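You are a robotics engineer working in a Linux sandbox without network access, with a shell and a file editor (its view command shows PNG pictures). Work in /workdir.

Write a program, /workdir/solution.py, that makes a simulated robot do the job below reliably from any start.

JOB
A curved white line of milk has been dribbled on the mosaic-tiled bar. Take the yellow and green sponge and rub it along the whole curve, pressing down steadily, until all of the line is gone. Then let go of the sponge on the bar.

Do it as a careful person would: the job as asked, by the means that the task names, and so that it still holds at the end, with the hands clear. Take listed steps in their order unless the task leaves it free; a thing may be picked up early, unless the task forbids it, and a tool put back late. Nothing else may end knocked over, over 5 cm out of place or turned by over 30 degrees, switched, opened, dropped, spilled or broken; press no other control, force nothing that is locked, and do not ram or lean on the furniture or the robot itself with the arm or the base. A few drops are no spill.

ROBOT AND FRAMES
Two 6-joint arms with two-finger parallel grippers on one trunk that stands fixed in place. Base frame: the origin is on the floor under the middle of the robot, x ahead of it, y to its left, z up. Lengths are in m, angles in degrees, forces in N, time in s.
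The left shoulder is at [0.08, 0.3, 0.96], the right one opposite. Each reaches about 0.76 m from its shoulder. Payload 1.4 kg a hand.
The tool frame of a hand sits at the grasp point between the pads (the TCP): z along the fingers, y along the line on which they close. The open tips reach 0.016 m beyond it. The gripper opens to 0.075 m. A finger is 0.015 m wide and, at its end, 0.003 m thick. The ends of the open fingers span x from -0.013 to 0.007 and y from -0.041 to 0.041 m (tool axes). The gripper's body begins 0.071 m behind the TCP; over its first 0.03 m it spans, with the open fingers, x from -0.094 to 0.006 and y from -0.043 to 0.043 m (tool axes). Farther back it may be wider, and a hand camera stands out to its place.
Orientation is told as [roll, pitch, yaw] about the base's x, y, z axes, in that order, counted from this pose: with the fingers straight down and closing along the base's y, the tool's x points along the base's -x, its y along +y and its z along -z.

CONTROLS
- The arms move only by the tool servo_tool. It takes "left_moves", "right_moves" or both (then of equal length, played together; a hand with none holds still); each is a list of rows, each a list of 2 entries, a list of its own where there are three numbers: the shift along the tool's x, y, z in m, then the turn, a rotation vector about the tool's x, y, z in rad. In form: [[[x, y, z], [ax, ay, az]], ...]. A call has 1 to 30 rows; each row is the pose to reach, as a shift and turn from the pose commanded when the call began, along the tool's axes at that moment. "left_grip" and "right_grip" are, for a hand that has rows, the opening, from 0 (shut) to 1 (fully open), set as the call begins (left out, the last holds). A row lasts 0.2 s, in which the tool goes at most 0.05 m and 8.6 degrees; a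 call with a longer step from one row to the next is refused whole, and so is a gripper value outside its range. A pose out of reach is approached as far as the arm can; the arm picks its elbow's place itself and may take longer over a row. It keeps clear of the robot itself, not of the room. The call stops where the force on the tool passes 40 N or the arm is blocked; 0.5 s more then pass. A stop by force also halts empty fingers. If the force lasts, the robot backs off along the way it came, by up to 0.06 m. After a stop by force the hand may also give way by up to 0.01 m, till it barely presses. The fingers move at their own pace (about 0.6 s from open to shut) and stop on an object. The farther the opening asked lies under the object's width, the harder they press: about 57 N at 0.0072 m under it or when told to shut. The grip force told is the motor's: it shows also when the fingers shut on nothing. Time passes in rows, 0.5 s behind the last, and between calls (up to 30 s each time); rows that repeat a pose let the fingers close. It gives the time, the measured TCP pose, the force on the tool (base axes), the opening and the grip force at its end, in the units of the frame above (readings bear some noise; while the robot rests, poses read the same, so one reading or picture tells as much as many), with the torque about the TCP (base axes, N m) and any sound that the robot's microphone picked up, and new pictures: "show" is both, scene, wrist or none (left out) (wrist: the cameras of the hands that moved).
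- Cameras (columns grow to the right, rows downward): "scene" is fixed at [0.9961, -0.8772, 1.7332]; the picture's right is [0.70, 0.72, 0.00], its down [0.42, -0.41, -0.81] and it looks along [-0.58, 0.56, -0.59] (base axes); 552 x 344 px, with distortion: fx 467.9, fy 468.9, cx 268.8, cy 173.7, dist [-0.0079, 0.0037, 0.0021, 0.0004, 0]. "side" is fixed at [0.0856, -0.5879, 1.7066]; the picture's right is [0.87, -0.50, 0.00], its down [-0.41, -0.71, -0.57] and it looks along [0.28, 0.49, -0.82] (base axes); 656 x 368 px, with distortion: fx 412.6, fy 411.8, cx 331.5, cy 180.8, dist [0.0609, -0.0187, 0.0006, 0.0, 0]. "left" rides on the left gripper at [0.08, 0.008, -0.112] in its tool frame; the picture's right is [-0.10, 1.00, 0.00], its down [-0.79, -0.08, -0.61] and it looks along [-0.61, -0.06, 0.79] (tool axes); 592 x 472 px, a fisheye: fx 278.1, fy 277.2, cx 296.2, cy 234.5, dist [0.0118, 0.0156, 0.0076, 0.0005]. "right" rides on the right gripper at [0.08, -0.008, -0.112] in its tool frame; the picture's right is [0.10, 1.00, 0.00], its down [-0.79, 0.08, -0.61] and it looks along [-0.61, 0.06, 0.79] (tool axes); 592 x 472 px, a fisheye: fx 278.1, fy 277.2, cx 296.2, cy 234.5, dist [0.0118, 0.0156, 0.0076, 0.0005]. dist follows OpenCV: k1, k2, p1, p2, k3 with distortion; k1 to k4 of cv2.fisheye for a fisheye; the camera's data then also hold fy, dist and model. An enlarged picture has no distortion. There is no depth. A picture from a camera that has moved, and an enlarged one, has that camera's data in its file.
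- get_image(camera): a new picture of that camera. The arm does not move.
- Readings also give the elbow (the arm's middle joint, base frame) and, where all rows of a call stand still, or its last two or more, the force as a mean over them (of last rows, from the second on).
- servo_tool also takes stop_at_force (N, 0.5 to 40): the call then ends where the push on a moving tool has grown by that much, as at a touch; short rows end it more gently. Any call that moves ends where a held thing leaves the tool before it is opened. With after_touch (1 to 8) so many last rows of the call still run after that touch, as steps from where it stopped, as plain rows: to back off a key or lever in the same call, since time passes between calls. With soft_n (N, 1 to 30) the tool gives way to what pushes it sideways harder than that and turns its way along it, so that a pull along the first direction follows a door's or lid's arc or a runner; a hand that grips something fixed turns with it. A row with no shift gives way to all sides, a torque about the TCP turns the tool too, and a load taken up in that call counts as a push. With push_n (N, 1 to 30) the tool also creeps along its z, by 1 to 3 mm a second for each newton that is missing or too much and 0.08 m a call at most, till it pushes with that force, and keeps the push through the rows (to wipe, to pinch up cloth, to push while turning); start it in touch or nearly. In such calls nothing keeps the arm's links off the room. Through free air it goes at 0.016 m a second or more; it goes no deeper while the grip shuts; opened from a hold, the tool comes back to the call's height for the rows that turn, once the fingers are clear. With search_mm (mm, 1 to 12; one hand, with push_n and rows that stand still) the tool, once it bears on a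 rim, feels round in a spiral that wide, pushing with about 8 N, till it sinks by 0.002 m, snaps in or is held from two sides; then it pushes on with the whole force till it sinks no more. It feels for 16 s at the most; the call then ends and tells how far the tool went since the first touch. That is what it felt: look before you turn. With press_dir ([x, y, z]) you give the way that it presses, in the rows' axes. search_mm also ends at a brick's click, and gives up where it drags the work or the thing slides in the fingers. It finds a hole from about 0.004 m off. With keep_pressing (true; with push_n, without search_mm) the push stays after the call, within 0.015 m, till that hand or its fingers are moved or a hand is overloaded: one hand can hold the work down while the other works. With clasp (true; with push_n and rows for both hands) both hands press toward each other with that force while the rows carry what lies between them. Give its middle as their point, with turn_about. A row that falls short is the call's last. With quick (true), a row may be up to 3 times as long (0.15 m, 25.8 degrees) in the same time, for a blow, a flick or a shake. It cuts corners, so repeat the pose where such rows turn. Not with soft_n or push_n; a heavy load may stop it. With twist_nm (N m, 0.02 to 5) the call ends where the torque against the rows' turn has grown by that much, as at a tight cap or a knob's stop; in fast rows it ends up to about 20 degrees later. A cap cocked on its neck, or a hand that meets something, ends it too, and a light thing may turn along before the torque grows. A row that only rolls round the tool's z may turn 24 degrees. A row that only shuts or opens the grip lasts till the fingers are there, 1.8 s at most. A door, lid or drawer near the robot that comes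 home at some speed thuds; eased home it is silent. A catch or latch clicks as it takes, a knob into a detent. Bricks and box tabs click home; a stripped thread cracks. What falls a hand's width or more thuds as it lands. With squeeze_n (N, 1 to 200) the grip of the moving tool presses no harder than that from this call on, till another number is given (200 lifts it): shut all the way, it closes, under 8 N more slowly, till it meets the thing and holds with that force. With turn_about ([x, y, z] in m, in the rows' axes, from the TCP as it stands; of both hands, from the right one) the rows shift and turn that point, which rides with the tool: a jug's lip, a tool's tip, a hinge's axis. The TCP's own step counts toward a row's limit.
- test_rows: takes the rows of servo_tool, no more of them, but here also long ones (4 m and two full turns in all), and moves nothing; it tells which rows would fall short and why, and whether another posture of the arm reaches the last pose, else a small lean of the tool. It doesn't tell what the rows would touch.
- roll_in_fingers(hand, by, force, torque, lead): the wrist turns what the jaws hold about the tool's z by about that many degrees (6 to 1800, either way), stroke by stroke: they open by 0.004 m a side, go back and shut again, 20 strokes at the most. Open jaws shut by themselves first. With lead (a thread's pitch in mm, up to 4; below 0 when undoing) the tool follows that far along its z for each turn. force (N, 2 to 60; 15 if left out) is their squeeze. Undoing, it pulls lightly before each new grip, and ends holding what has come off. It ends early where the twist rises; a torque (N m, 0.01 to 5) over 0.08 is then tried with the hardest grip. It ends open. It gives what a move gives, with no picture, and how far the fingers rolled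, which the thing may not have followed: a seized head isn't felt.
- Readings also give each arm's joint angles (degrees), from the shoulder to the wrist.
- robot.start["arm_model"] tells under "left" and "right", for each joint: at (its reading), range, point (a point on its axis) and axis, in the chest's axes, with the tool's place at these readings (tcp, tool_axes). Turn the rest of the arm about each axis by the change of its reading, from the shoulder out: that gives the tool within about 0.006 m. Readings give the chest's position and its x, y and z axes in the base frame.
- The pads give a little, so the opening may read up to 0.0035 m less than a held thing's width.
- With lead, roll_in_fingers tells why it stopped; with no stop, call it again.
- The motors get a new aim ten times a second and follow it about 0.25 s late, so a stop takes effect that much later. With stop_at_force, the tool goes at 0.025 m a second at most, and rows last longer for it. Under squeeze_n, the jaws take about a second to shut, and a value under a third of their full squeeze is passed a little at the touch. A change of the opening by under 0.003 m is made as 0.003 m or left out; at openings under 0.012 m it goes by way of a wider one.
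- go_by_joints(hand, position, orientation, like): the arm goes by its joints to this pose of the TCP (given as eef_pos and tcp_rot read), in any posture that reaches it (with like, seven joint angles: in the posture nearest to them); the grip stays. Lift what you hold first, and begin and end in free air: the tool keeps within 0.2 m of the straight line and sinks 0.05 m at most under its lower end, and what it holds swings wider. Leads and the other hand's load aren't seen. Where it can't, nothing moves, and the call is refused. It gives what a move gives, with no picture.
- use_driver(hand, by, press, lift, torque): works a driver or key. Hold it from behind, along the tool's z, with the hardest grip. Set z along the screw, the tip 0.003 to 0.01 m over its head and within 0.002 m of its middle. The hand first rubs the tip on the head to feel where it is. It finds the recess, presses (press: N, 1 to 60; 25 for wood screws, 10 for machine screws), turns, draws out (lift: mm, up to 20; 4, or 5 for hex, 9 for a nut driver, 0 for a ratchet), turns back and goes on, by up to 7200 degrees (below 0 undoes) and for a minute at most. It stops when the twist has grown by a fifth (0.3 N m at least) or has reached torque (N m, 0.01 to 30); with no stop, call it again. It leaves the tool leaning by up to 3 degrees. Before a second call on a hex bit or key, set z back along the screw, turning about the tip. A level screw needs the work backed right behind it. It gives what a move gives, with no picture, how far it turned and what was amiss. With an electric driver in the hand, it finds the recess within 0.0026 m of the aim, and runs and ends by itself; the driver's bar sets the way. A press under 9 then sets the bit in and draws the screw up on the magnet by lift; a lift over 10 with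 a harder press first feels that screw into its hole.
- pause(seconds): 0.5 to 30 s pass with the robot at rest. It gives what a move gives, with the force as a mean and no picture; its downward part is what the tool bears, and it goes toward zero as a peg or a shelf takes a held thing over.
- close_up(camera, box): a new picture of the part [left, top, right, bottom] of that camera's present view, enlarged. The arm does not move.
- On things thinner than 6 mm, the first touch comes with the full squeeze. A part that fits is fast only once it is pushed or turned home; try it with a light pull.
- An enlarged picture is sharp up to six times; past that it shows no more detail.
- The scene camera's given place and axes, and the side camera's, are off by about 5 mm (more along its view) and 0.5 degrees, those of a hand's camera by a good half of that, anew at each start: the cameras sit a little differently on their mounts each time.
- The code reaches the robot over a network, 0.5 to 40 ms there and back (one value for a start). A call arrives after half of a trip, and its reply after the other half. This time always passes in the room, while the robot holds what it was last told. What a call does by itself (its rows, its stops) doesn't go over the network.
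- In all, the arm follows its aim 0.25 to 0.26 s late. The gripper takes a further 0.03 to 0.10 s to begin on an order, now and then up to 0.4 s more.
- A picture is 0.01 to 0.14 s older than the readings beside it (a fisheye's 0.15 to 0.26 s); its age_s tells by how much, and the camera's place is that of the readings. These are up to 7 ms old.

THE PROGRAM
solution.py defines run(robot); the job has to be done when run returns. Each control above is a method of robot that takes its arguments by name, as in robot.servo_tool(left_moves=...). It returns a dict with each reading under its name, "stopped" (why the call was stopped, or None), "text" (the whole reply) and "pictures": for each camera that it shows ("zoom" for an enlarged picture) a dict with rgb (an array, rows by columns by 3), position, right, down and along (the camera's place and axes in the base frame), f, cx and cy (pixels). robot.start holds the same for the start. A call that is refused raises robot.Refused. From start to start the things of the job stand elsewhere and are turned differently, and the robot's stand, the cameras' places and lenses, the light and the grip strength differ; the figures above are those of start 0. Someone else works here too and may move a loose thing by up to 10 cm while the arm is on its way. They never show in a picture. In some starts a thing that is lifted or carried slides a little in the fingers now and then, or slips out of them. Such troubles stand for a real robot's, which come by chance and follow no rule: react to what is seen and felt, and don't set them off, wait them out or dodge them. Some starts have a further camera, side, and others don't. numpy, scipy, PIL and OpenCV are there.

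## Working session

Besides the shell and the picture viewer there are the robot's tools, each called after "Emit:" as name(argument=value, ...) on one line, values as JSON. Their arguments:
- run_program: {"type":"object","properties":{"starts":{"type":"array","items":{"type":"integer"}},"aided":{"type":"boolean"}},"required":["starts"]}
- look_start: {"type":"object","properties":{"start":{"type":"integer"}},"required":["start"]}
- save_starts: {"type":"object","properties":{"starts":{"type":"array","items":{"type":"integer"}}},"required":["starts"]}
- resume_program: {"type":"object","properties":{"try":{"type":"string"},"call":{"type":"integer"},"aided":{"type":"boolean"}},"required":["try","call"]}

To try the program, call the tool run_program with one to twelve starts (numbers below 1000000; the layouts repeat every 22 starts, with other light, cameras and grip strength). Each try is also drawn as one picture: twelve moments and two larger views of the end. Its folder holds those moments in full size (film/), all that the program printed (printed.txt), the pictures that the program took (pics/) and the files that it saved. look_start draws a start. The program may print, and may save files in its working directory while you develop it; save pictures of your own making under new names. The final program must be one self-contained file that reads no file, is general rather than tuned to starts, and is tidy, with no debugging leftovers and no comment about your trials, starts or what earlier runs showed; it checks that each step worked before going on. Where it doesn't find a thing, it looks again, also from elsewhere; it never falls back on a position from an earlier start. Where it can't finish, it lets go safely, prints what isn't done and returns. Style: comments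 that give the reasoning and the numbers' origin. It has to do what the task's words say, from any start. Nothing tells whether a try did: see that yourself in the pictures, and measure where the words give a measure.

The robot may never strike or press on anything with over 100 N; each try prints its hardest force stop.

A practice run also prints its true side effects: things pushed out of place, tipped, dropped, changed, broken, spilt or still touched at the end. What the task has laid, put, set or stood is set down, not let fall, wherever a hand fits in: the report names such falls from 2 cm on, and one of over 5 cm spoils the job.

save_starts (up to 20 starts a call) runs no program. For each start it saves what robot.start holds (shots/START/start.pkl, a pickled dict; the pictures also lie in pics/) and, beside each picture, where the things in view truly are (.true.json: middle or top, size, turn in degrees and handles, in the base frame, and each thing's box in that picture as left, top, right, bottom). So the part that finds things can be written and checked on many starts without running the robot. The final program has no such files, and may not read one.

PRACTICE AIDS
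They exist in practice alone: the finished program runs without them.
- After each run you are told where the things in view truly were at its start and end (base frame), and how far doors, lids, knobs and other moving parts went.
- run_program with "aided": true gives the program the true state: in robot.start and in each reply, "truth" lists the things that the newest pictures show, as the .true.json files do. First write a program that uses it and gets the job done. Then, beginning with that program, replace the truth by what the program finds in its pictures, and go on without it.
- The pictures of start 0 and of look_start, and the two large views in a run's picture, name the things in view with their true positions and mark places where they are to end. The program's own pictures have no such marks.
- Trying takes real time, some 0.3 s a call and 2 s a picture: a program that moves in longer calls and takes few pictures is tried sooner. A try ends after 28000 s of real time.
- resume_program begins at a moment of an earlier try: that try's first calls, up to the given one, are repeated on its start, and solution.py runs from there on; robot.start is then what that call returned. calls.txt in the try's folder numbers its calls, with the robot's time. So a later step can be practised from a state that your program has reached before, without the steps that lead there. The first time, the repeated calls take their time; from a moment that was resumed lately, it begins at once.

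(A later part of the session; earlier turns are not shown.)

View /workdir/v/a.png

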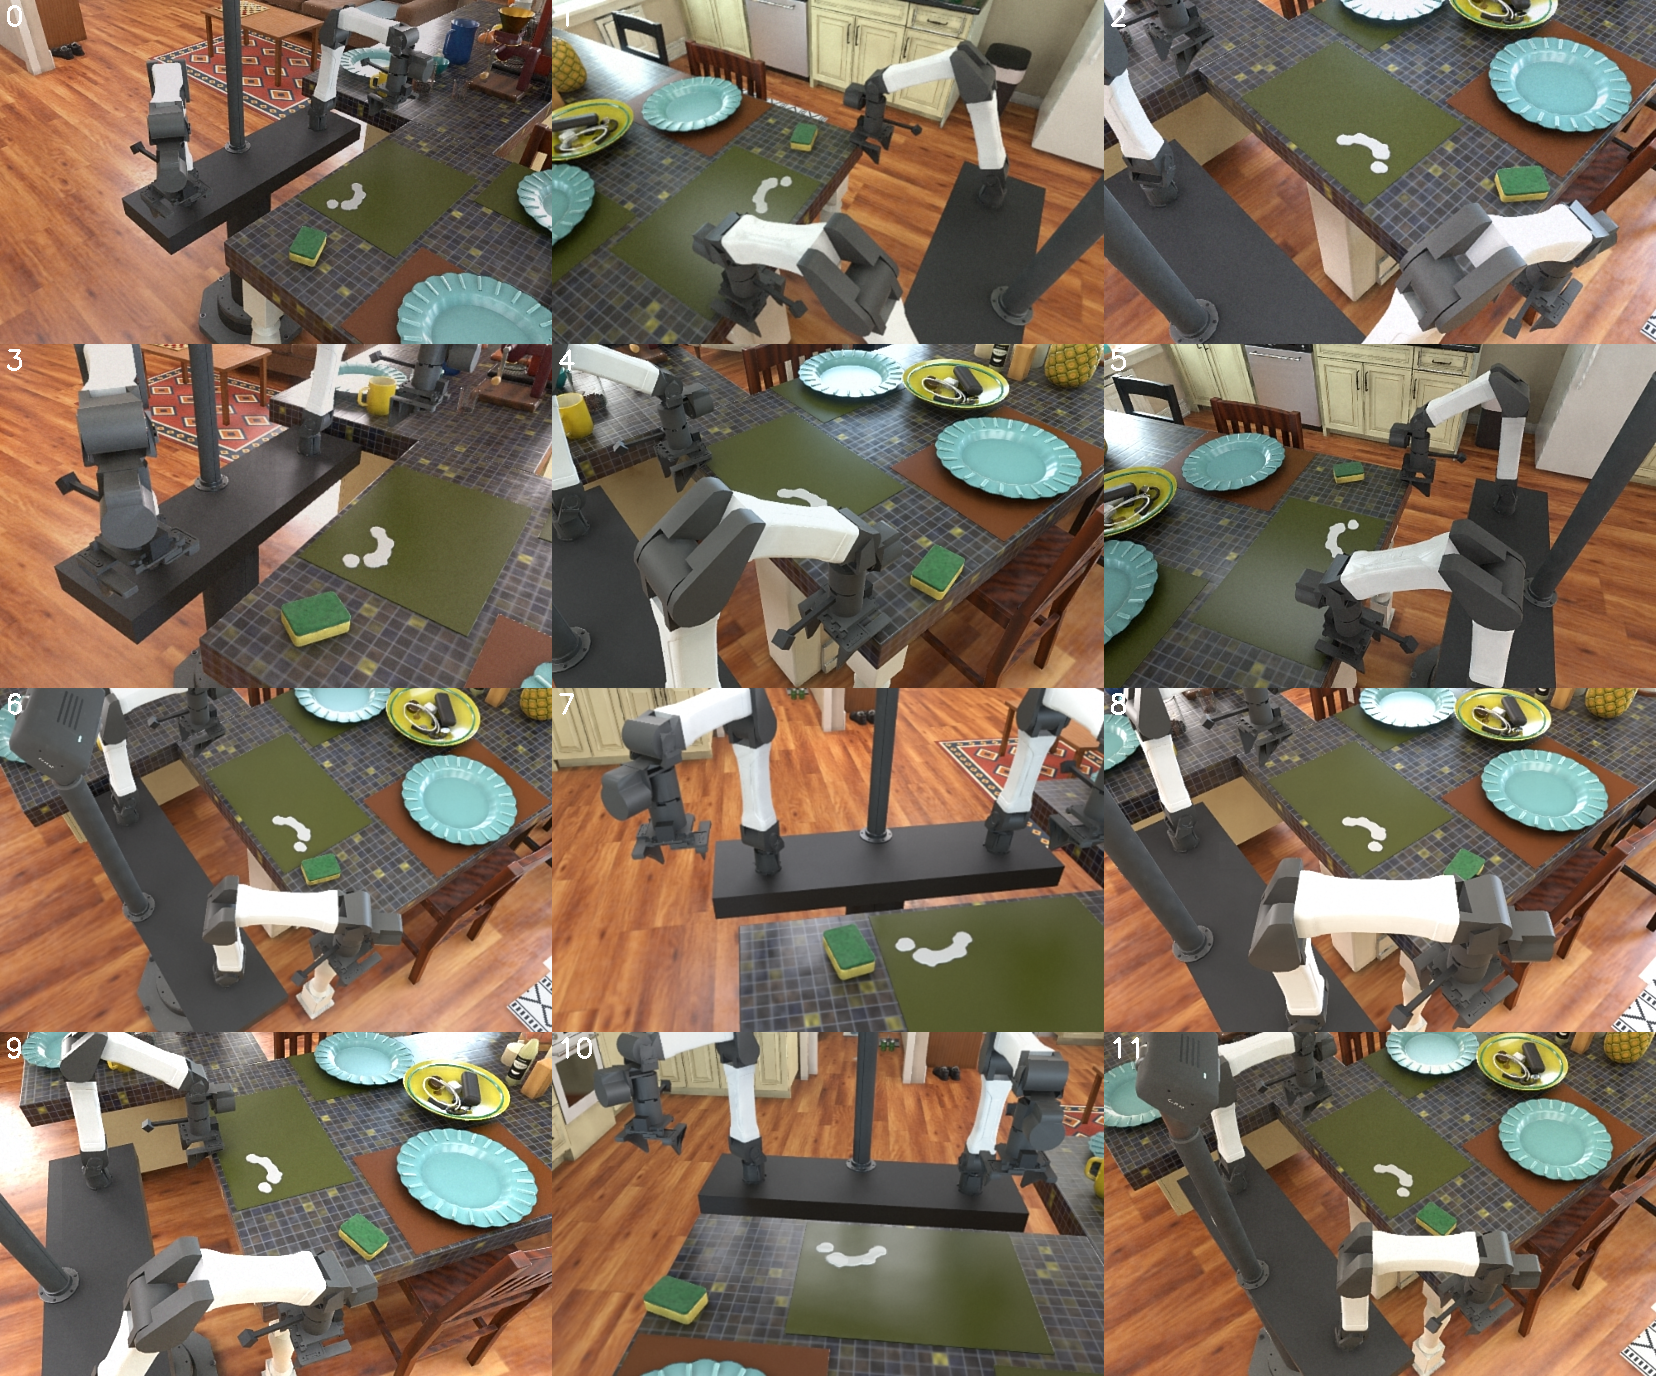

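View /workdir/v/b.png

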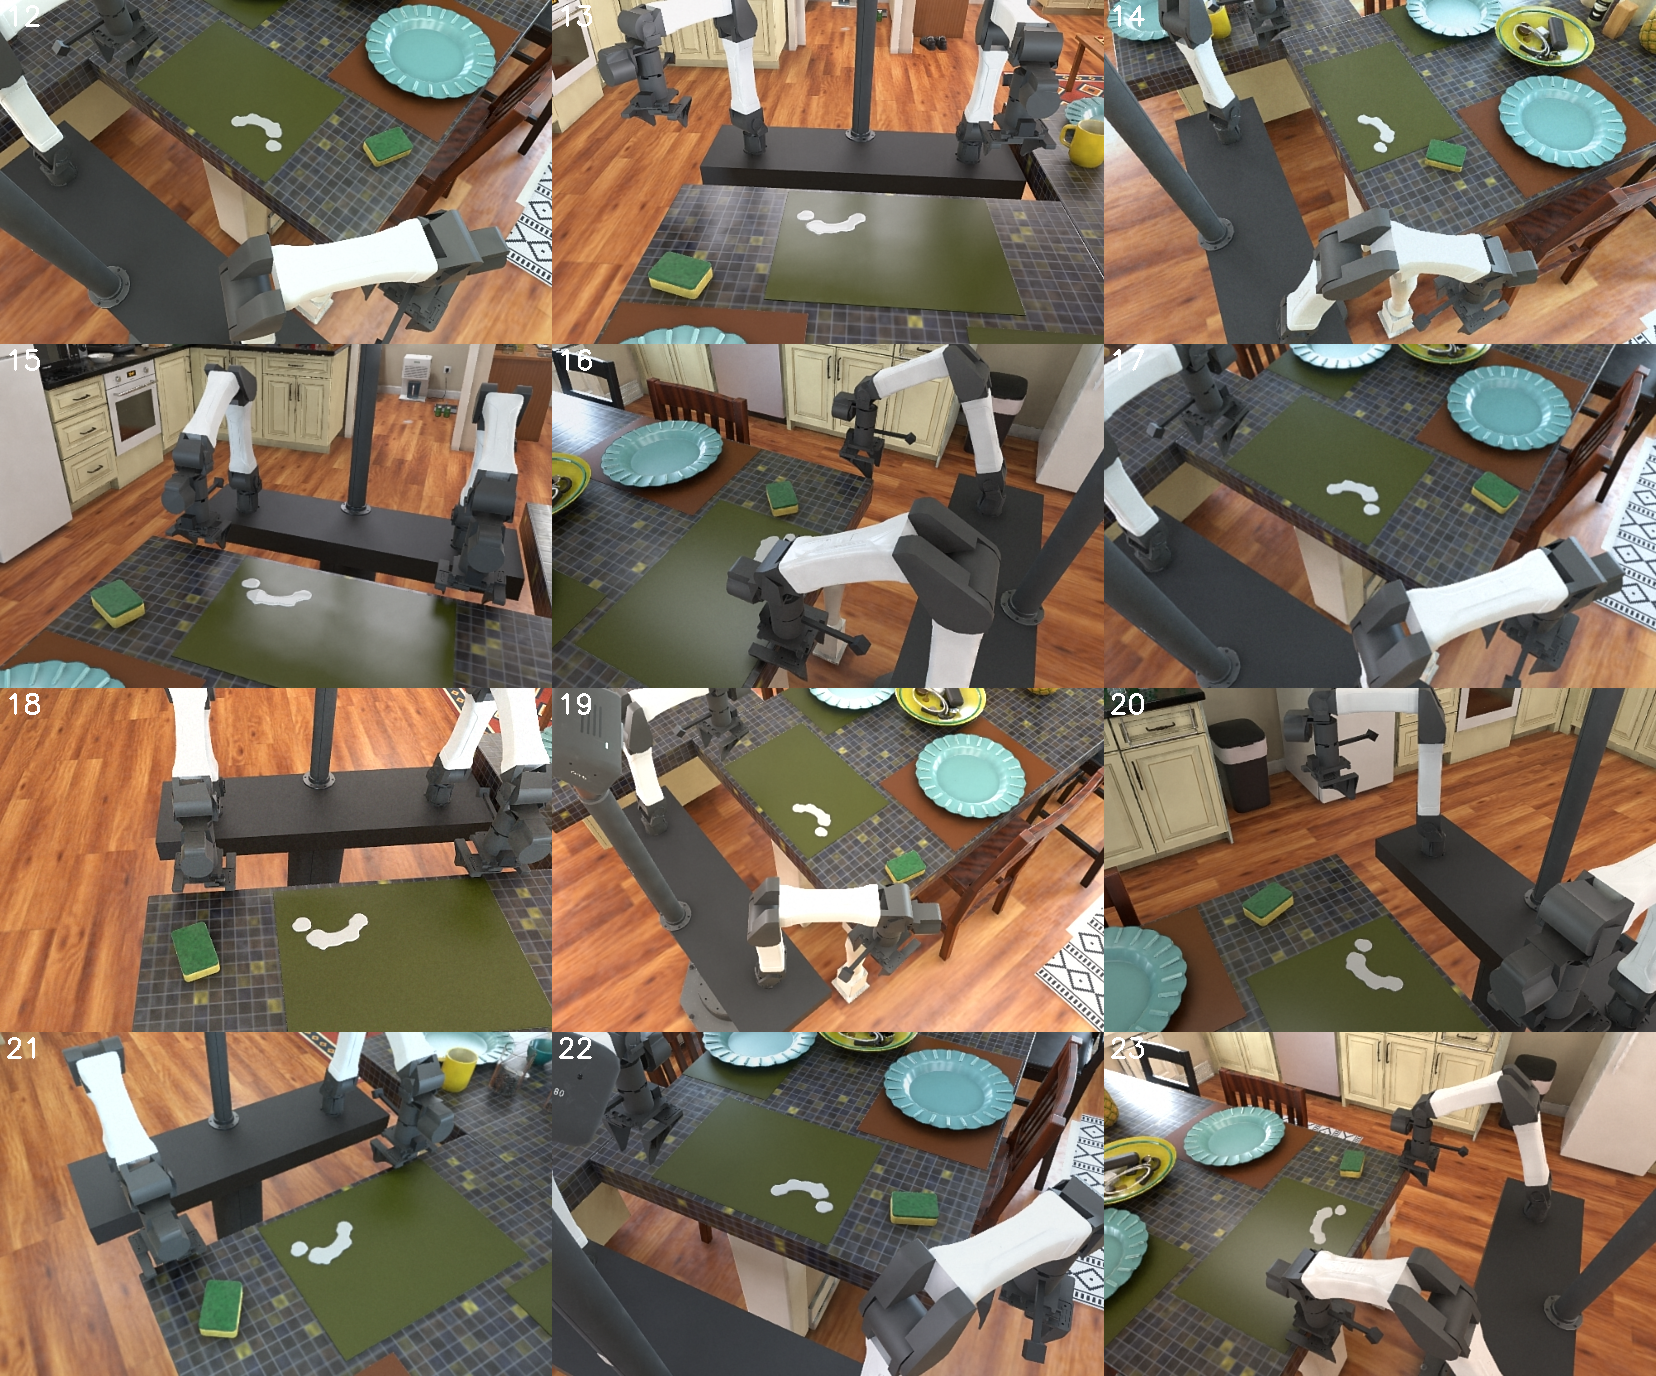

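```bash
cd /workdir; cat > geo.py <<'E'
import numpy as np,cv2,pickle,json
def project(c,P):
    P=np.asarray(P,float); d=P-np.asarray(c['position'])
    x=d@np.asarray(c['right']); y=d@np.asarray(c['down']); z=d@np.asarray(c['along'])
    k=c.get('dist'); m=c.get('model')
    if m=='fisheye':
        r=np.hypot(x,y)+1e-12; t=np.arctan2(r,z); td=t*(1+k[0]*t**2+k[1]*t**4+k[2]*t**6+k[3]*t**8); a=x/r*td;b=y/r*td
    else:
        z=np.maximum(z,1e-3);a=x/z;b=y/z
        if k is not None:
            r2=np.minimum(a*a+b*b,2); s=1+k[0]*r2+k[1]*r2**2+k[4]*r2**3
            a,b=a*s+2*k[2]*a*b+k[3]*(r2+2*a*a), b*s+k[2]*(r2+2*b*b)+2*k[3]*a*b
    return np.stack([c['f']*a+c['cx'],c.get('fy',c['f'])*b+c['cy']],-1)
def ortho(c,z,x0,x1,y0,y1,res):
    X,Y=np.meshgrid(np.arange(x1,x0,-res),np.arange(y1,y0,-res),indexing='ij')
    uv=project(c,np.stack([X,Y,0*X+z],-1)).astype(np.float32)
    return cv2.remap(c['rgb'],uv[...,0],uv[...,1],cv2.INTER_LINEAR)
def load(i):
    d=pickle.load(open(f'shots/{i}/start.pkl','rb'));T={}
    for c in d['pictures']:
        for t in json.load(open(f'shots/{i}/pics/000_{c}.true.json'))['things']: T[t['name']]=t
    return d,T
E
python3 - <<'E'
from geo import *
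ims=[]
for i in range(22):
    d,T=load(i); m=T['placemat']['centre']
    print(i,T['sponge']['corners'], np.round(np.array(T['sponge']['centre'])-m,3))
    im=ortho(d['pictures']['side'],0.916,m[0]-.2,m[0]+.3,m[1]-.55,m[1]+.1,0.002)[:250,:325].copy()
    cv2.putText(im,str(i),(5,25),0,0.9,(255,255,255),2); ims.append(im)
while len(ims)%5: ims.append(ims[0]*0)
cv2.imwrite('v/a.png',np.vstack([np.hstack(ims[k:k+5]) for k in range(0,len(ims),5)])[...,::-1])
E
```

```text
0 [[0.534, -0.275, 0.916], [0.502, -0.191, 0.93], [0.446, -0.213, 0.916], [0.478, -0.297, 0.916]] [-0.005 -0.351  0.015]
1 [[0.669, -0.23, 0.93], [0.642, -0.144, 0.942], [0.585, -0.162, 0.916], [0.612, -0.248, 0.916]] [-0.018 -0.353  0.015]
2 [[0.648, -0.266, 0.916], [0.578, -0.21, 0.916], [0.54, -0.256, 0.916], [0.61, -0.312, 0.93]] [ 0.099 -0.418  0.015]
3 [[0.5, -0.265, 0.93], [0.45, -0.233, 0.916], [0.402, -0.309, 0.916], [0.452, -0.341, 0.916]] [-0.044 -0.344  0.015]
4 [[0.603, -0.351, 0.916], [0.59, -0.293, 0.916], [0.503, -0.313, 0.93], [0.516, -0.371, 0.916]] [ 0.008 -0.439  0.015]
5 [[0.625, -0.226, 0.916], [0.592, -0.176, 0.916], [0.517, -0.224, 0.942], [0.55, -0.274, 0.916]] [ 0.026 -0.382  0.015]
6 [[0.473, -0.198, 0.916], [0.387, -0.171, 0.916], [0.369, -0.228, 0.916], [0.455, -0.255, 0.93]] [-0.074 -0.27   0.015]
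7 [[0.484, -0.197, 0.916], [0.472, -0.138, 0.93], [0.384, -0.155, 0.942], [0.396, -0.214, 0.916]] [-0.061 -0.283  0.015]
8 [[0.583, -0.278, 0.93], [0.567, -0.22, 0.916], [0.481, -0.245, 0.916], [0.497, -0.302, 0.916]] [ 0.037 -0.368  0.015]
9 [[0.678, -0.167, 0.916], [0.646, -0.083, 0.916], [0.59, -0.105, 0.916], [0.622, -0.189, 0.93]] [ 0.089 -0.393  0.015]
10 [[0.651, -0.284, 0.93], [0.593, -0.266, 0.916], [0.567, -0.352, 0.916], [0.625, -0.37, 0.916]] [ 0.114 -0.425  0.015]
11 [[0.462, -0.242, 0.916], [0.447, -0.154, 0.916], [0.388, -0.164, 0.916], [0.403, -0.252, 0.93]] [-0.07  -0.31   0.015]
12 [[0.637, -0.27, 0.916], [0.558, -0.23, 0.93], [0.531, -0.284, 0.916], [0.611, -0.324, 0.916]] [ 0.089 -0.384  0.015]
13 [[0.663, -0.284, 0.93], [0.605, -0.269, 0.916], [0.583, -0.356, 0.916], [0.641, -0.371, 0.916]] [ 0.128 -0.377  0.015]
14 [[0.613, -0.079, 0.916], [0.547, -0.019, 0.916], [0.507, -0.063, 0.916], [0.573, -0.123, 0.942]] [ 0.065 -0.278  0.015]
15 [[0.681, -0.295, 0.916], [0.627, -0.269, 0.916], [0.587, -0.348, 0.93], [0.641, -0.375, 0.916]] [ 0.089 -0.379  0.015]
16 [[0.605, -0.038, 0.916], [0.546, 0.029, 0.916], [0.501, -0.01, 0.93], [0.56, -0.077, 0.942]] [ 0.008 -0.281  0.015]
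17 [[0.659, -0.254, 0.916], [0.6, -0.243, 0.916], [0.583, -0.331, 0.93], [0.642, -0.343, 0.916]] [ 0.126 -0.4    0.015]
18 [[0.574, -0.332, 0.942], [0.556, -0.275, 0.916], [0.47, -0.302, 0.916], [0.488, -0.359, 0.93]] [-0.023 -0.374  0.015]
19 [[0.575, -0.293, 0.916], [0.488, -0.273, 0.916], [0.475, -0.331, 0.93], [0.562, -0.351, 0.942]] [ 0.03  -0.419  0.015]
20 [[0.597, -0.28, 0.942], [0.575, -0.224, 0.916], [0.491, -0.256, 0.916], [0.513, -0.312, 0.916]] [ 0.049 -0.375  0.015]
21 [[0.577, -0.258, 0.916], [0.502, -0.21, 0.916], [0.469, -0.26, 0.916], [0.544, -0.309, 0.93]] [-0.022 -0.366  0.015]
```

View /workdir/v/a.png

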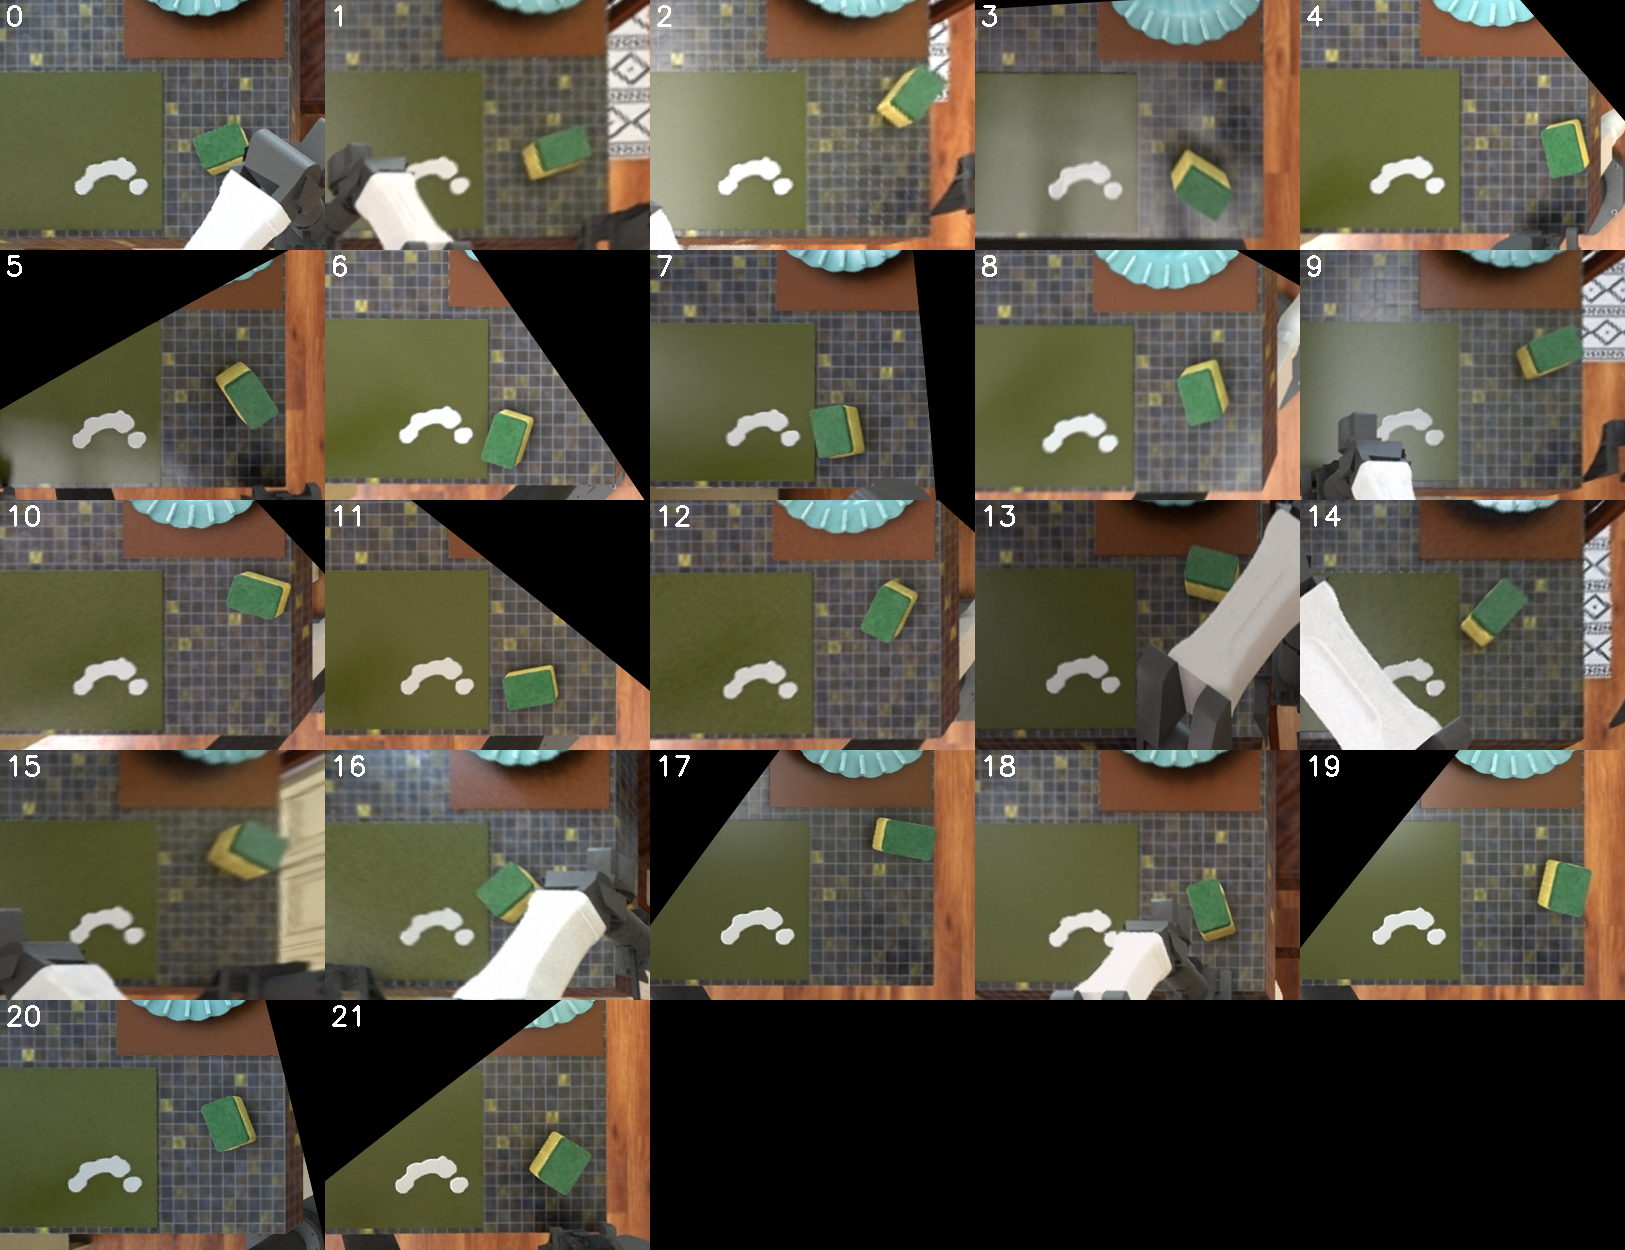

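```bash
cd /workdir; cat > kin.py <<'E'
import numpy as np
from scipy.spatial.transform import Rotation as Rot
DOWN=np.diag([-1.,1.,-1.])
def rot(v): return Rot.from_rotvec(v).as_matrix()
def fk(model,q,chest):
    R=np.eye(3);t=np.zeros(3)
    for a,p,at,qq in zip(model['axis'],model['point'],model['at'],q):
        a=np.array(a);p=np.array(p)
        if not a.any(): continue
        r=rot(a/np.linalg.norm(a)*np.radians(qq-at)); t=t+R@(p-r@p); R=R@r
    return R@np.array(model['tcp'])+t+chest, R@np.array(model['tool_axes']).T
def tool_R(yaw,lean,side=0):
    return Rot.from_euler('xyz',[side,-lean,yaw],degrees=True).as_matrix()@DOWN
def ik(p,R,ybase):
    # returns q (deg) in right-arm signs + stretch
    W=p-0.1666*R[:,2]-0.0433*R[:,0]
    d=W-np.array([0.06,ybase,0.96]); az=np.arctan2(d[1],d[0])
    u=np.array([np.cos(az),np.sin(az),0]); n=np.array([-u[1],u[0],0]); z=R[:,2]
    pitch=np.arctan2(z@u,z[2])%(2*np.pi); side=np.arcsin(z@n)
    r=d@u-0.02-0.0738*np.sin(pitch); h=d[2]-0.0738*np.cos(pitch)
    L1,L2=0.264,0.2523; D=np.hypot(r,h)
    if D>L1+L2: return None
    bend=np.arccos((D*D-L1*L1-L2*L2)/(2*L1*L2))
    q2=np.arctan2(r,h)-np.arctan2(L2*np.sin(bend),L1+L2*np.cos(bend))
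    q2=np.degrees(q2);q3=np.degrees(bend)+13.8;q4=np.degrees(pitch)+(179.68-179.68)-q2-q3
    x0=np.cos(pitch)*u-np.sin(pitch)*np.array([0,0,1.]); y0=np.cross(z,x0)
    roll=np.degrees(np.arctan2(R[:,0]@y0,R[:,0]@x0))
    return np.array([np.degrees(az),q2,q3,q4,90+np.degrees(side),roll,D])
if __name__=='__main__':
    from geo import *
    d,T=load(0); m=d['arm_model']['right']
    for q in [m['at'],[10,40,0,60,50,110,30],[-20,60,0,40,60,70,-100]]:
        p,R=fk(m,q,np.array([0,0,.96])); print(q,np.round(ik(p,R,-.3),1))
    m=d['arm_model']['left']
    for q in [m['at'],[10,40,0,60,50,110,30],[-20,60,0,40,60,70,-100]]:
        p,R=fk(m,q,np.array([0,0,.96])); print(q,np.round(ik(p,R,.3),1))
    def ok(q): return q is not None and q[6]<0.508 and abs(q[3])<86 and abs(q[5])<114
    for i in range(22):
        d,T=load(i); s=T['sponge']; c=np.array(s['corners'])[:,:2]; e=[c[1]-c[0],c[2]-c[1]]; e=max(e,key=np.linalg.norm)
        yaw=np.degrees(np.arctan2(e[1],e[0])); p=np.array(s['centre']); p[2]=0.937
        out=[]
        for yb in (-.3,.3):
            best=None
            for y in (yaw,yaw+180):
                for lean in range(-30,46,5):
                    for side in range(-25,26,1):
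                        if ok(ik(p,tool_R(y,lean,side),yb)) and ok(ik(p+[0,0,.0],tool_R(y,lean,side),yb)):
                            k=(abs(side)*5+abs(lean),round((y+180)%360-180),lean,side)
                            if best is None or k<best: best=k
            out.append(best)
        mc=np.array(T['placemat']['centre']); pts=[mc+[-.105,-.175,0],mc+[-.065,-.14,0],mc+[-.105,-.06,0]]
        o2=[]
        for yb in (-.3,.3):
            l=None
            for lean in range(0,60,5):
                if all(ok(ik(np.array([*P[:2],.94]),tool_R(np.degrees(np.arctan2(P[1]-yb,P[0]-.06)),lean),yb)) for P in pts): l=lean;break
            o2.append(l)
        print(i,s['centre'][:2],out,'wipe lean R/L',o2,d['chest position'])
E
python3 kin.py
```

```text
[-36.24, 1.35, 0.0, 90.77, 87.54, 89.79, -35.87] [-36.3   1.2  90.9  87.5  90.2 -36.    0.4]
[10, 40, 0, 60, 50, 110, 30] [10.  39.8 60.4 49.8 70.  30.   0.5]
[-20, 60, 0, 40, 60, 70, -100] [ -20.1   60.1   40.    60.   110.  -100.1    0.5]
[0.24, 4.78, 0.0, 87.39, 87.51, 89.69, -0.18] [-0.2  4.6 87.6 87.5 89.7  0.2  0.4]
[10, 40, 0, 60, 50, 110, 30] [-10.1  39.8  60.4  49.8 110.  -30.1   0.5]
[-20, 60, 0, 40, 60, 70, -100] [ 20.1  60.1  39.9  60.   70.  100.1   0.5]
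0 [0.49, -0.244] [(0, -69, 0, 0), None] wipe lean R/L [15, 20] [0.0001, -0.0, 0.96]
1 [0.627, -0.196] [(110, 107, -10, -20), None] wipe lean R/L [45, 40] [-0.0001, 0.0001, 0.9601]
2 [0.594, -0.261] [(30, -39, 30, 0), None] wipe lean R/L [20, 10] [0.0, -0.0001, 0.9599]
3 [0.451, -0.287] [(0, 58, 0, 0), None] wipe lean R/L [5, 25] [-0.0002, -0.0001, 0.9599]
4 [0.553, -0.332] [(15, 13, 15, 0), None] wipe lean R/L [20, 25] [-0.0001, 0.0001, 0.96]
5 [0.571, -0.225] [(20, 33, 20, 0), None] wipe lean R/L [30, 20] [-0.0001, 0.0, 0.9601]
6 [0.421, -0.213] [(0, -17, 0, 0), (90, -17, 45, -9)] wipe lean R/L [5, 25] [-0.0001, 0.0001, 0.9599]
7 [0.434, -0.176] [(0, 11, 0, 0), (115, 11, 45, -14)] wipe lean R/L [15, 20] [-0.0002, -0.0001, 0.9599]
8 [0.532, -0.261] [(10, 16, 10, 0), None] wipe lean R/L [15, 20] [-0.0001, 0.0003, 0.9601]
9 [0.634, -0.136] [(140, 111, -15, -25), None] wipe lean R/L [45, 10] [-0.0, 0.0001, 0.96]
10 [0.609, -0.318] [(70, -107, -30, 8), None] wipe lean R/L [15, 20] [-0.0001, 0.0002, 0.96]
11 [0.425, -0.203] [(0, -80, 0, 0), (50, -80, 45, 1)] wipe lean R/L [15, 20] [-0.0002, -0.0, 0.9599]
12 [0.584, -0.277] [(25, -27, 25, 0), None] wipe lean R/L [15, 20] [-0.0002, -0.0001, 0.9599]
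13 [0.623, -0.32] [(90, -104, -30, 12), None] wipe lean R/L [5, 25] [-0.0001, -0.0001, 0.9599]
14 [0.56, -0.071] [(45, 138, -30, -3), (45, -42, 45, 0)] wipe lean R/L [30, 5] [0.0, 0.0001, 0.9599]
15 [0.634, -0.322] [(65, -117, -30, 7), None] wipe lean R/L [15, 35] [0.0001, -0.0, 0.9598]
16 [0.553, -0.024] [(90, 131, -20, -14), (40, -49, 40, 0)] wipe lean R/L [45, 10] [0.0001, 0.0, 0.96]
17 [0.621, -0.293] [(90, -101, -30, 12), None] wipe lean R/L [15, 20] [0.0, -0.0001, 0.96]
18 [0.522, -0.317] [(10, 17, 10, 0), None] wipe lean R/L [15, 35] [0.0001, 0.0, 0.9601]
19 [0.525, -0.312] [(10, -13, 10, 0), None] wipe lean R/L [15, 20] [-0.0001, 0.0, 0.9601]
20 [0.544, -0.268] [(15, 21, 15, 0), None] wipe lean R/L [15, 20] [0.0002, 0.0, 0.9599]
21 [0.523, -0.259] [(10, -33, 10, 0), None] wipe lean R/L [20, 25] [0.0, -0.0001, 0.9602]
```

```bash
cd /workdir; cat > lib.py <<'E'
import numpy as np, pickle
from scipy.spatial.transform import Rotation as Rot
DOWN=np.diag([-1.,1.,-1.])
def tool_R(yaw,lean,side=0):
    return Rot.from_euler('xyz',[side,-lean,yaw],degrees=True).as_matrix()@DOWN
LOG=[]
class Arm:
    def __init__(s,robot,side):
        s.robot=robot;s.side=side;s.read(robot.start); s.cp,s.cR=s.p.copy(),s.R.copy()
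    def read(s,r,tag=''):
        s.r=r;k=s.side+'_'
        s.p=np.array(r[k+'eef_pos']);s.R=Rot.from_euler('xyz',r[k+'tcp_rot'],degrees=True).as_matrix()@DOWN
        s.f=np.array(r[k+'ft_force']);s.w=r[k+'grip_width']
        print(tag,'t',r['clock'],'p',s.p,'rot',r[k+'tcp_rot'],'F',s.f,'w',s.w,r[k+'grasp_force'],'q',r[k+'joint angles'],r['stopped'])
        LOG.append((tag,dict(r))); 
    def rows(s,poses,step=0.03,ang=6):
        out=[];p0,R0=s.cp,s.cR
        for p,R in poses:
            rv=Rot.from_matrix(R0.T@R).as_rotvec();n=int(max(1,np.ceil(np.linalg.norm(p-p0)/step),np.ceil(np.degrees(np.linalg.norm(rv))/ang)))
            for k in range(1,n+1):
                pk=p0+(p-p0)*k/n;Rk=R0@Rot.from_rotvec(rv*k/n).as_matrix()
                out.append([(s.cR.T@(pk-s.cp)).tolist(),Rot.from_matrix(s.cR.T@Rk).as_rotvec().tolist()])
            p0,R0=p,R
        return out
    def go(s,p,R=None,step=0.03,grip=None,tag='',hold=0,**kw):
        p=np.array(p,float);R=s.cR if R is None else R
        rows=s.rows([(p,R)],step); rows+=[rows[-1]]*hold
        a={s.side+'_moves':rows}
        if grip is not None:a[s.side+'_grip']=grip
        r=s.robot.servo_tool(**a,**kw); s.cp,s.cR=p,R; s.read(r,tag); 
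        print('    err mm',np.round((s.p-p)*1000,1),'deg',np.round(Rot.from_matrix(s.R@R.T).as_rotvec(degrees=True),1)); return r
def dump(): pickle.dump(LOG,open('log.pkl','wb'))
E
cat > e1.py <<'E'
def run(robot):
    a=Arm(robot,'right')
    S=[t for t in robot.start['truth'] if t['name']=='sponge'][0] if isinstance(robot.start['truth'],list) else None
    print(robot.start['truth'])
    c=np.array(S['corners'])[:,:2]; e=max([c[1]-c[0],c[2]-c[1]],key=np.linalg.norm)
    yaw=(np.degrees(np.arctan2(e[1],e[0]))+90)%180-90
    p=np.array(S['centre'])
    a.go([.36,-.28,1.08],tool_R(0,15),show='both',tag='look1')
    a.go([.40,-.12,1.06],tool_R(20,15),show='both',tag='look2')
    a.go([p[0],p[1],1.0],tool_R(yaw,0),show='both',tag='hover')
    r=a.go([p[0],p[1],.97],tool_R(yaw,0),show='both',tag='hover2')
    print(r['text']); print(r.keys())
    robot.close_up(camera='scene',box=[250,170,400,280])
    dump()
E
cat lib.py e1.py > solution.py
```

```text
(no output)
```

Emit:
run_program(starts=[0], aided=true)

```text
start 0: the program ran to its end; ended at 7 s after 5 calls; force stops 0; side effects: none; picture: runs/003_start0/film.png
truly, at the start (base frame, m): sponge middle [0.49, -0.244, 0.929]; placemat middle [0.495, 0.107, 0.914], turned -90.0 degrees; mug middle [0.129, 0.607, 0.961], turned -130.0 degrees
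truly, at the end (base frame, m): sponge middle [0.49, -0.244, 0.929]; placemat middle [0.495, 0.107, 0.914], turned -90.0 degrees; mug middle [0.129, 0.607, 0.961], turned -130.0 degrees
.0, -0.4, -0.4] F [-0.4 -0.8 -0.9] w 0.0751 0.0 q [-36.2, 1.3, 0.0, 90.8, 87.5, 89.8, -35.9] None
[{'name': 'sponge', 'centre': [0.49, -0.244, 0.929], 'corners': [[0.534, -0.275, 0.916], [0.502, -0.191, 0.93], [0.446, -0.213, 0.916], [0.478, -0.297, 0.916]], 'top_z': 0.945}, {'name': 'placemat', 'centre': [0.495, 0.107, 0.914], 'size': [0.445, 0.32, 0.003], 'yaw': -90.0, 'tilt': 0, 'foot_top_z': [0.913, 0.916]}, {'name': 'mug', 'centre': [0.129, 0.607, 0.961], 'size': [0.117, 0.084, 0.095], 'yaw': -130.0, 'tilt': 0, 'foot_top_z': [0.913, 1.008]}]
look1 t 2.1 p [ 0.3567 -0.279   1.0792] rot [0.2, -14.5, 0.4] F [-5.6 -1.7 -4.9] w 0.0751 0.0 q [3.9, 6.2, 0.0, 74.1, 85.2, 90.6, 3.4] None
    err mm [-3.3  1.  -0.8] deg [0.2 0.5 0.5]
look2 t 3.9 p [ 0.3981 -0.1215  1.0609] rot [0.5, -15.3, 19.7] F [1.6 0.8 1.6] w 0.0751 0.1 q [27.7, 25.1, 0.0, 54.0, 85.7, 91.6, 7.7] None
    err mm [-1.9 -1.5  0.9] deg [ 0.6 -0.1 -0.2]
hover t 5.8 p [ 0.4312 -0.165   1.0397] rot [3.5, -10.7, -13.4] F [1.2 0.  1.7] w 0.0751 0.1 q [17.8, 30.1, 0.0, 51.5, 87.4, 92.5, 30.7] None
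    err mm [-58.8  79.   39.7] deg [ -4.6 -10.8  55.9]
hover2 t 6.7 p [ 0.4371 -0.1652  1.0041] rot [2.8, -9.4, -13.6] F [5.7 2.7 2.6] w 0.0751 0.1 q [17.4, 30.2, 0.0, 59.8, 80.5, 92.4, 30.6] None
    err mm [-52.9  78.8  34.1] deg [-4.3 -9.3 55.6]
clock: 6.7
left_eef_pos: [0.3067, 0.2981, 1.0332]
left_tcp_rot: [-0.3, -0.3, -0.5]
left_ft_force: [-0.1, -0.4, 0.4]
left_ft_torque: [-0.03, 0.0, 0.03]
left_grip_width: 0.0751
left_grasp_force: 0.0
left_joint angles: [0.3, 4.8, 0.0, 87.4, 87.5, 89.7, -0.2]
left_elbow: [0.1021, 0.2999, 1.223]
right_eef_pos: [0.4371, -0.1652, 1.0041]
right_tcp_rot: [2.8, -9.4, -13.6]
right_ft_force: [5.7, 2.7, 2.6]
right_ft_torque: [-0.01, 0.08, 0.03]
right_grip_width: 0.0751
right_grasp_force: 0.1
right_joint angles: [17.4, 30.2, 0.0, 59.8, 80.5, 92.4, 30.6]
right_elbow: [0.206, -0.254, 1.188]
right joints allow a turn about the tool's z of: [90.0, -150.0]
chest position: [0.0001, -0.0, 0.96]
chest axes: [[1.0, 0.0, 0.0], [0.0, 1.0, 0.0], [0.0, 0.0, 1.0]]
dict_keys(['stopped', 'text', 'clock', 'left_eef_pos', 'left_tcp_rot', 'left_ft_force', 'left_ft_torque', 'left_grip_width', 'left_grasp_force', 'left_joint angles', 'left_elbow', 'right_eef_pos', 'right_tcp_rot', 'right_ft_force', 'right_ft_torque', 'right_grip_width', 'right_grasp_force', 'right_joint angles', 'right_elbow', "right joints allow a turn about the tool's z of", 'chest position', 'chest axes', 'truth', 'pictures'])
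```

```bash
cd /workdir/runs/003_start0; ls . pics; cat calls.txt | cut -c1-250; python3 -c "
import pickle
L=pickle.load(open('log.pkl','rb'))
print(L[3][1]['text'][:600]); print(L[3][1]['text'][-400:])
import cv2,numpy as np
ims=[L[k][1]['pictures']['right']['rgb'] for k in (1,2,4)]
cv2.imwrite('/workdir/v/a.png',np.hstack(ims)[...,::-1])
"; cat pics/*zoom*.json
```

```text
.:
calls.txt
film
film.png
log.pkl
pics
printed.txt
solution.py

pics:
000_left.json
000_left.png
000_right.json
000_right.png
000_scene.json
000_scene.png
000_side.json
000_side.png
001_right.json
001_right.png
001_scene.json
001_scene.png
002_right.json
002_right.png
002_scene.json
002_scene.png
003_right.json
003_right.png
003_scene.json
003_scene.png
004_right.json
004_right.png
004_scene.json
004_scene.png
005_zoom.json
005_zoom.png
1 2.1 s servo_tool
2 3.9 s servo_tool
3 5.8 s servo_tool
4 6.7 s servo_tool
5 6.8 s close_up
clock: 5.8
left_eef_pos: [0.3067, 0.2981, 1.0332]
left_tcp_rot: [-0.3, -0.3, -0.4]
left_ft_force: [0.2, -1.2, 0.4]
left_ft_torque: [-0.01, -0.01, -0.02]
left_grip_width: 0.0751
left_grasp_force: 0.0
left_joint angles: [0.3, 4.8, 0.0, 87.4, 87.5, 89.7, -0.2]
left_elbow: [0.1021, 0.2999, 1.223]
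right_eef_pos: [0.4312, -0.165, 1.0397]
right_tcp_rot: [3.5, -10.7, -13.4]
right_ft_force: [1.2, 0.0, 1.7]
right_ft_torque: [-0.03, 0.0, 0.05]
right_grip_width: 0.0751
right_grasp_force: 0.1
right_joint angles: [17.8, 30.1, 0.0, 51.5, 87.4, 92.5, 30.7]
right_elbow: [0.2049, -0.253, 1.1879]
right hand out 
angles: [17.8, 30.1, 0.0, 51.5, 87.4, 92.5, 30.7]
right_elbow: [0.2049, -0.253, 1.1879]
right hand out of reach, approached as far as the arm can: row 7 (row 7: joint 4 at its end (1 is at the shoulder); short by 0.01 m and 6.0 degrees)
right joints allow a turn about the tool's z of: [80.0, -10.0]
chest position: [0.0001, -0.0, 0.96]
chest axes: [[1.0, 0.0, 0.0], [0.0, 1.0, 0.0], [0.0, 0.0, 1.0]]
{"position": [0.9961, -0.8772, 1.7332], "right": [0.6979, 0.7162, 0.0], "down": [0.4205, -0.4097, -0.8095], "along": [-0.5798, 0.565, -0.5871], "f": 1477.4, "cx": 98.4, "cy": 11.9, "age_s": 0.046}
```

View /workdir/v/a.png

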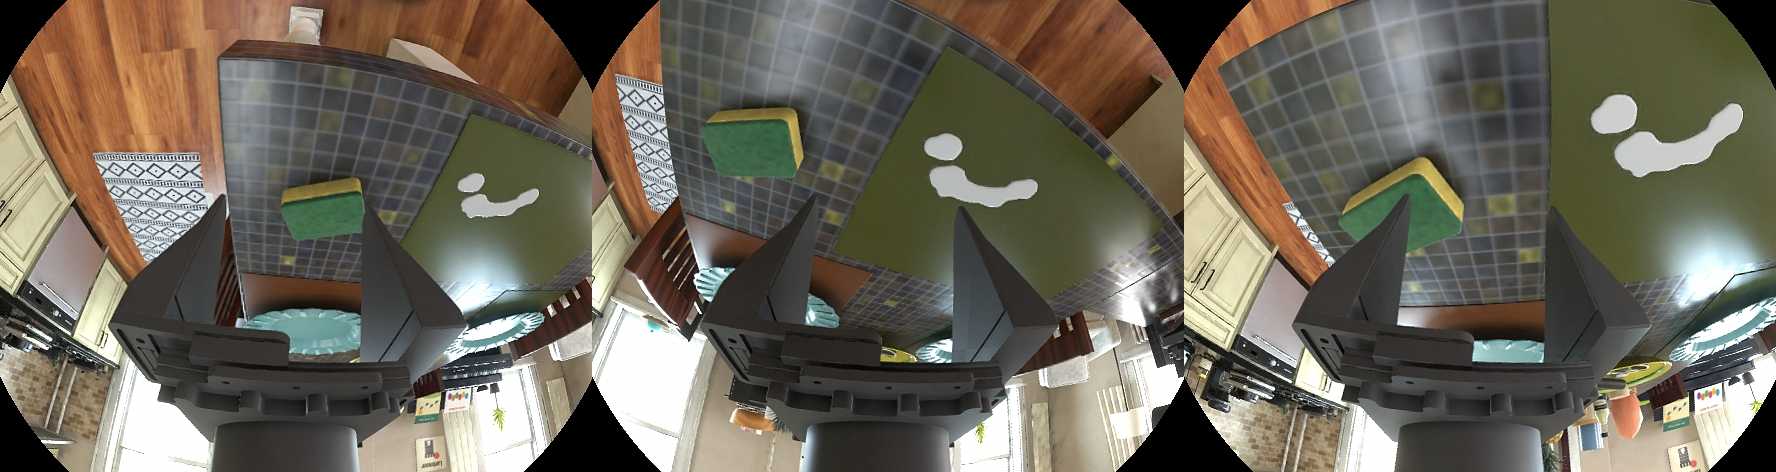

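```bash
cd /workdir; cat > man.py <<'E'
import numpy as np,cv2,pickle
from scipy.spatial.transform import Rotation as Rot
from geo import *
def rays(c,uv):
    uv=np.asarray(uv,float); a=(uv[...,0]-c['cx'])/c['f']; b=(uv[...,1]-c['cy'])/c.get('fy',c['f']); k=c.get('dist')
    if c.get('model')=='fisheye':
        td=np.hypot(a,b)+1e-12;t=td.copy()
        for _ in range(8): t=td/(1+k[0]*t**2+k[1]*t**4+k[2]*t**6+k[3]*t**8)
        v=np.stack([a/td*np.sin(t),b/td*np.sin(t),np.cos(t)],-1)
    else:
        v=np.stack([a,b,np.ones_like(a)],-1); v/=np.linalg.norm(v,axis=-1,keepdims=True)
    return v@np.array([c['right'],c['down'],c['along']])
def turned(c,R,dp=0):
    d=dict(c)
    for k in('right','down','along'): d[k]=R@np.asarray(c[k])
    d['position']=np.asarray(c['position'])+dp
    return d
def manhattan(c):
    g=cv2.cvtColor(c['rgb'],cv2.COLOR_RGB2GRAY).astype(np.float32); g=np.log(cv2.GaussianBlur(g,(0,0),0.9)+15)
    gx=cv2.Scharr(g,-1,1,0)/32;gy=cv2.Scharr(g,-1,0,1)/32
    B=lambda m:cv2.GaussianBlur(m,(0,0),2.0)
    xx,xy,yy=B(gx*gx),B(gx*gy),B(gy*gy); an=np.hypot(xx-yy,2*xy); coh=an/(xx+yy+1e-9)
    th=0.5*np.arctan2(2*xy,xx-yy)
    V,U=np.mgrid[:g.shape[0],:g.shape[1]]
    m=(coh>0.7)&(an>0.01**2)&(np.hypot(U-c['cx'],V-c['cy'])<290)&(V<330)&(V>4)&(U>4)&(U<g.shape[1]-5)
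    uv=np.stack([U[m],V[m]],-1).astype(float);t=np.stack([-np.sin(th[m]),np.cos(th[m])],-1)
    r=rays(c,uv);n=np.cross(rays(c,uv-t*.5),rays(c,uv+t*.5));n/=np.linalg.norm(n,axis=1,keepdims=True)
    R=np.eye(3)
    for s in [8,6,5,4,3,3,2,2,2,1.5,1.5,1.5,1.5,1.5,1.5]:
        nn=n@R.T; rr=r@R.T; res=nn[:,:2]/np.sqrt(1-rr[:,:2]**2+1e-6); k=np.argmin(abs(res),1); i=np.arange(len(k)); e=res[i,k]
        w=np.exp(-.5*(e/np.radians(s))**2)*(rr[:,2]<-.3)
        J=np.cross(nn,np.eye(3)[k])/np.sqrt(1-rr[i,k]**2+1e-6)[:,None]
        d=-np.linalg.solve((J*w[:,None]).T@J,(J*w[:,None]).T@e); R=Rot.from_rotvec(d*1.3).as_matrix()@R
    return R,w.sum(),len(w)
def pitch(c,z=0.913):
    p=c['position']; res=.001
    im=ortho(c,z,p[0]-.12,p[0]+.28,p[1]-.2,p[1]+.2,res); g=cv2.cvtColor(im,cv2.COLOR_RGB2GRAY).astype(np.float32)
    g=np.log(g+15); h=np.clip(cv2.GaussianBlur(g,(0,0),1)-cv2.GaussianBlur(g,(0,0),3),-.1,.1); out=[]
    for ax in(1,0):
        pr=h.mean(ax); x=np.arange(len(pr))*res; P=np.arange(.02,.032,.00002)
        S=sum(abs(np.exp(2j*np.pi*k*x[None]/P[:,None])@pr) for k in (1,2,3)); out.append(P[S.argmax()])
    return out,im
if __name__=='__main__':
    import sys
    L=pickle.load(open(sys.argv[1],'rb'));ims=[]
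    for tag,r in L:
        for cam in('right','left'):
            if cam in r.get('pictures',{}):
                c=r['pictures'][cam]; R,n,N=manhattan(c); c2=turned(c,R); P,im=pitch(c2)
                print(tag,cam,np.round(Rot.from_matrix(R).as_rotvec(degrees=True),2),int(n),N,np.round(P,5),c['position'])
                if cam=='right': ims.append(ortho(c2,.916,.3,.7,-.4,.1,.001)[:400,:500])
    cv2.imwrite('v/a.png',np.hstack(ims[-4:])[...,::-1])
    for i in range(6):
        d,T=load(i); c=dict(d['pictures']['scene']); 
        m=T['placemat']['centre']; im=ortho(c,.913,m[0]-.17,m[0]+.15,m[1]-.46,m[1]-.23,.001)
        g=cv2.cvtColor(im,cv2.COLOR_RGB2GRAY).astype(np.float32)
        g=np.log(g+15); h=np.clip(cv2.GaussianBlur(g,(0,0),1)-cv2.GaussianBlur(g,(0,0),3),-.1,.1); out=[]
        for ax in(1,0):
            pr=h.mean(ax); x=np.arange(len(pr))*.001; P=np.arange(.02,.032,.00002)
            S=sum(abs(np.exp(2j*np.pi*k*x[None]/P[:,None])@pr) for k in (1,2,3)); out.append(P[S.argmax()])
        print(i,np.round(out,5))
E
python3 man.py runs/003_start0/log.pkl
```

```text
 right [-0.45  1.92  0.19] 21392 102745 [0.03168 0.03114] [ 0.1567 -0.4681  1.1455]
 left [-0.33  0.47 -4.19] 14633 66761 [0.02456 0.02448] [0.2255 0.3072 1.1437]
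look1 right [-0.01  1.8  -0.32] 19434 100040 [0.02526 0.02526] [ 0.2509 -0.2871  1.1673]
look2 right [-2.02  0.37 -0.4 ] 12117 80081 [0.02494 0.0247 ] [ 0.3001 -0.1645  1.1474]
hover right [-3.62  1.49 -0.39] 15461 88322 [0.025   0.02526] [ 0.3309 -0.1553  1.1339]
hover2 right [-3.76  1.79 -0.47] 15969 90515 [0.02446 0.02498] [ 0.3394 -0.1545  1.1007]
0 [0.02498 0.02494]
1 [0.0248  0.02464]
2 [0.02524 0.02512]
3 [0.02526 0.0252 ]
4 [0.0253  0.02524]
5 [0.02518 0.02518]
```

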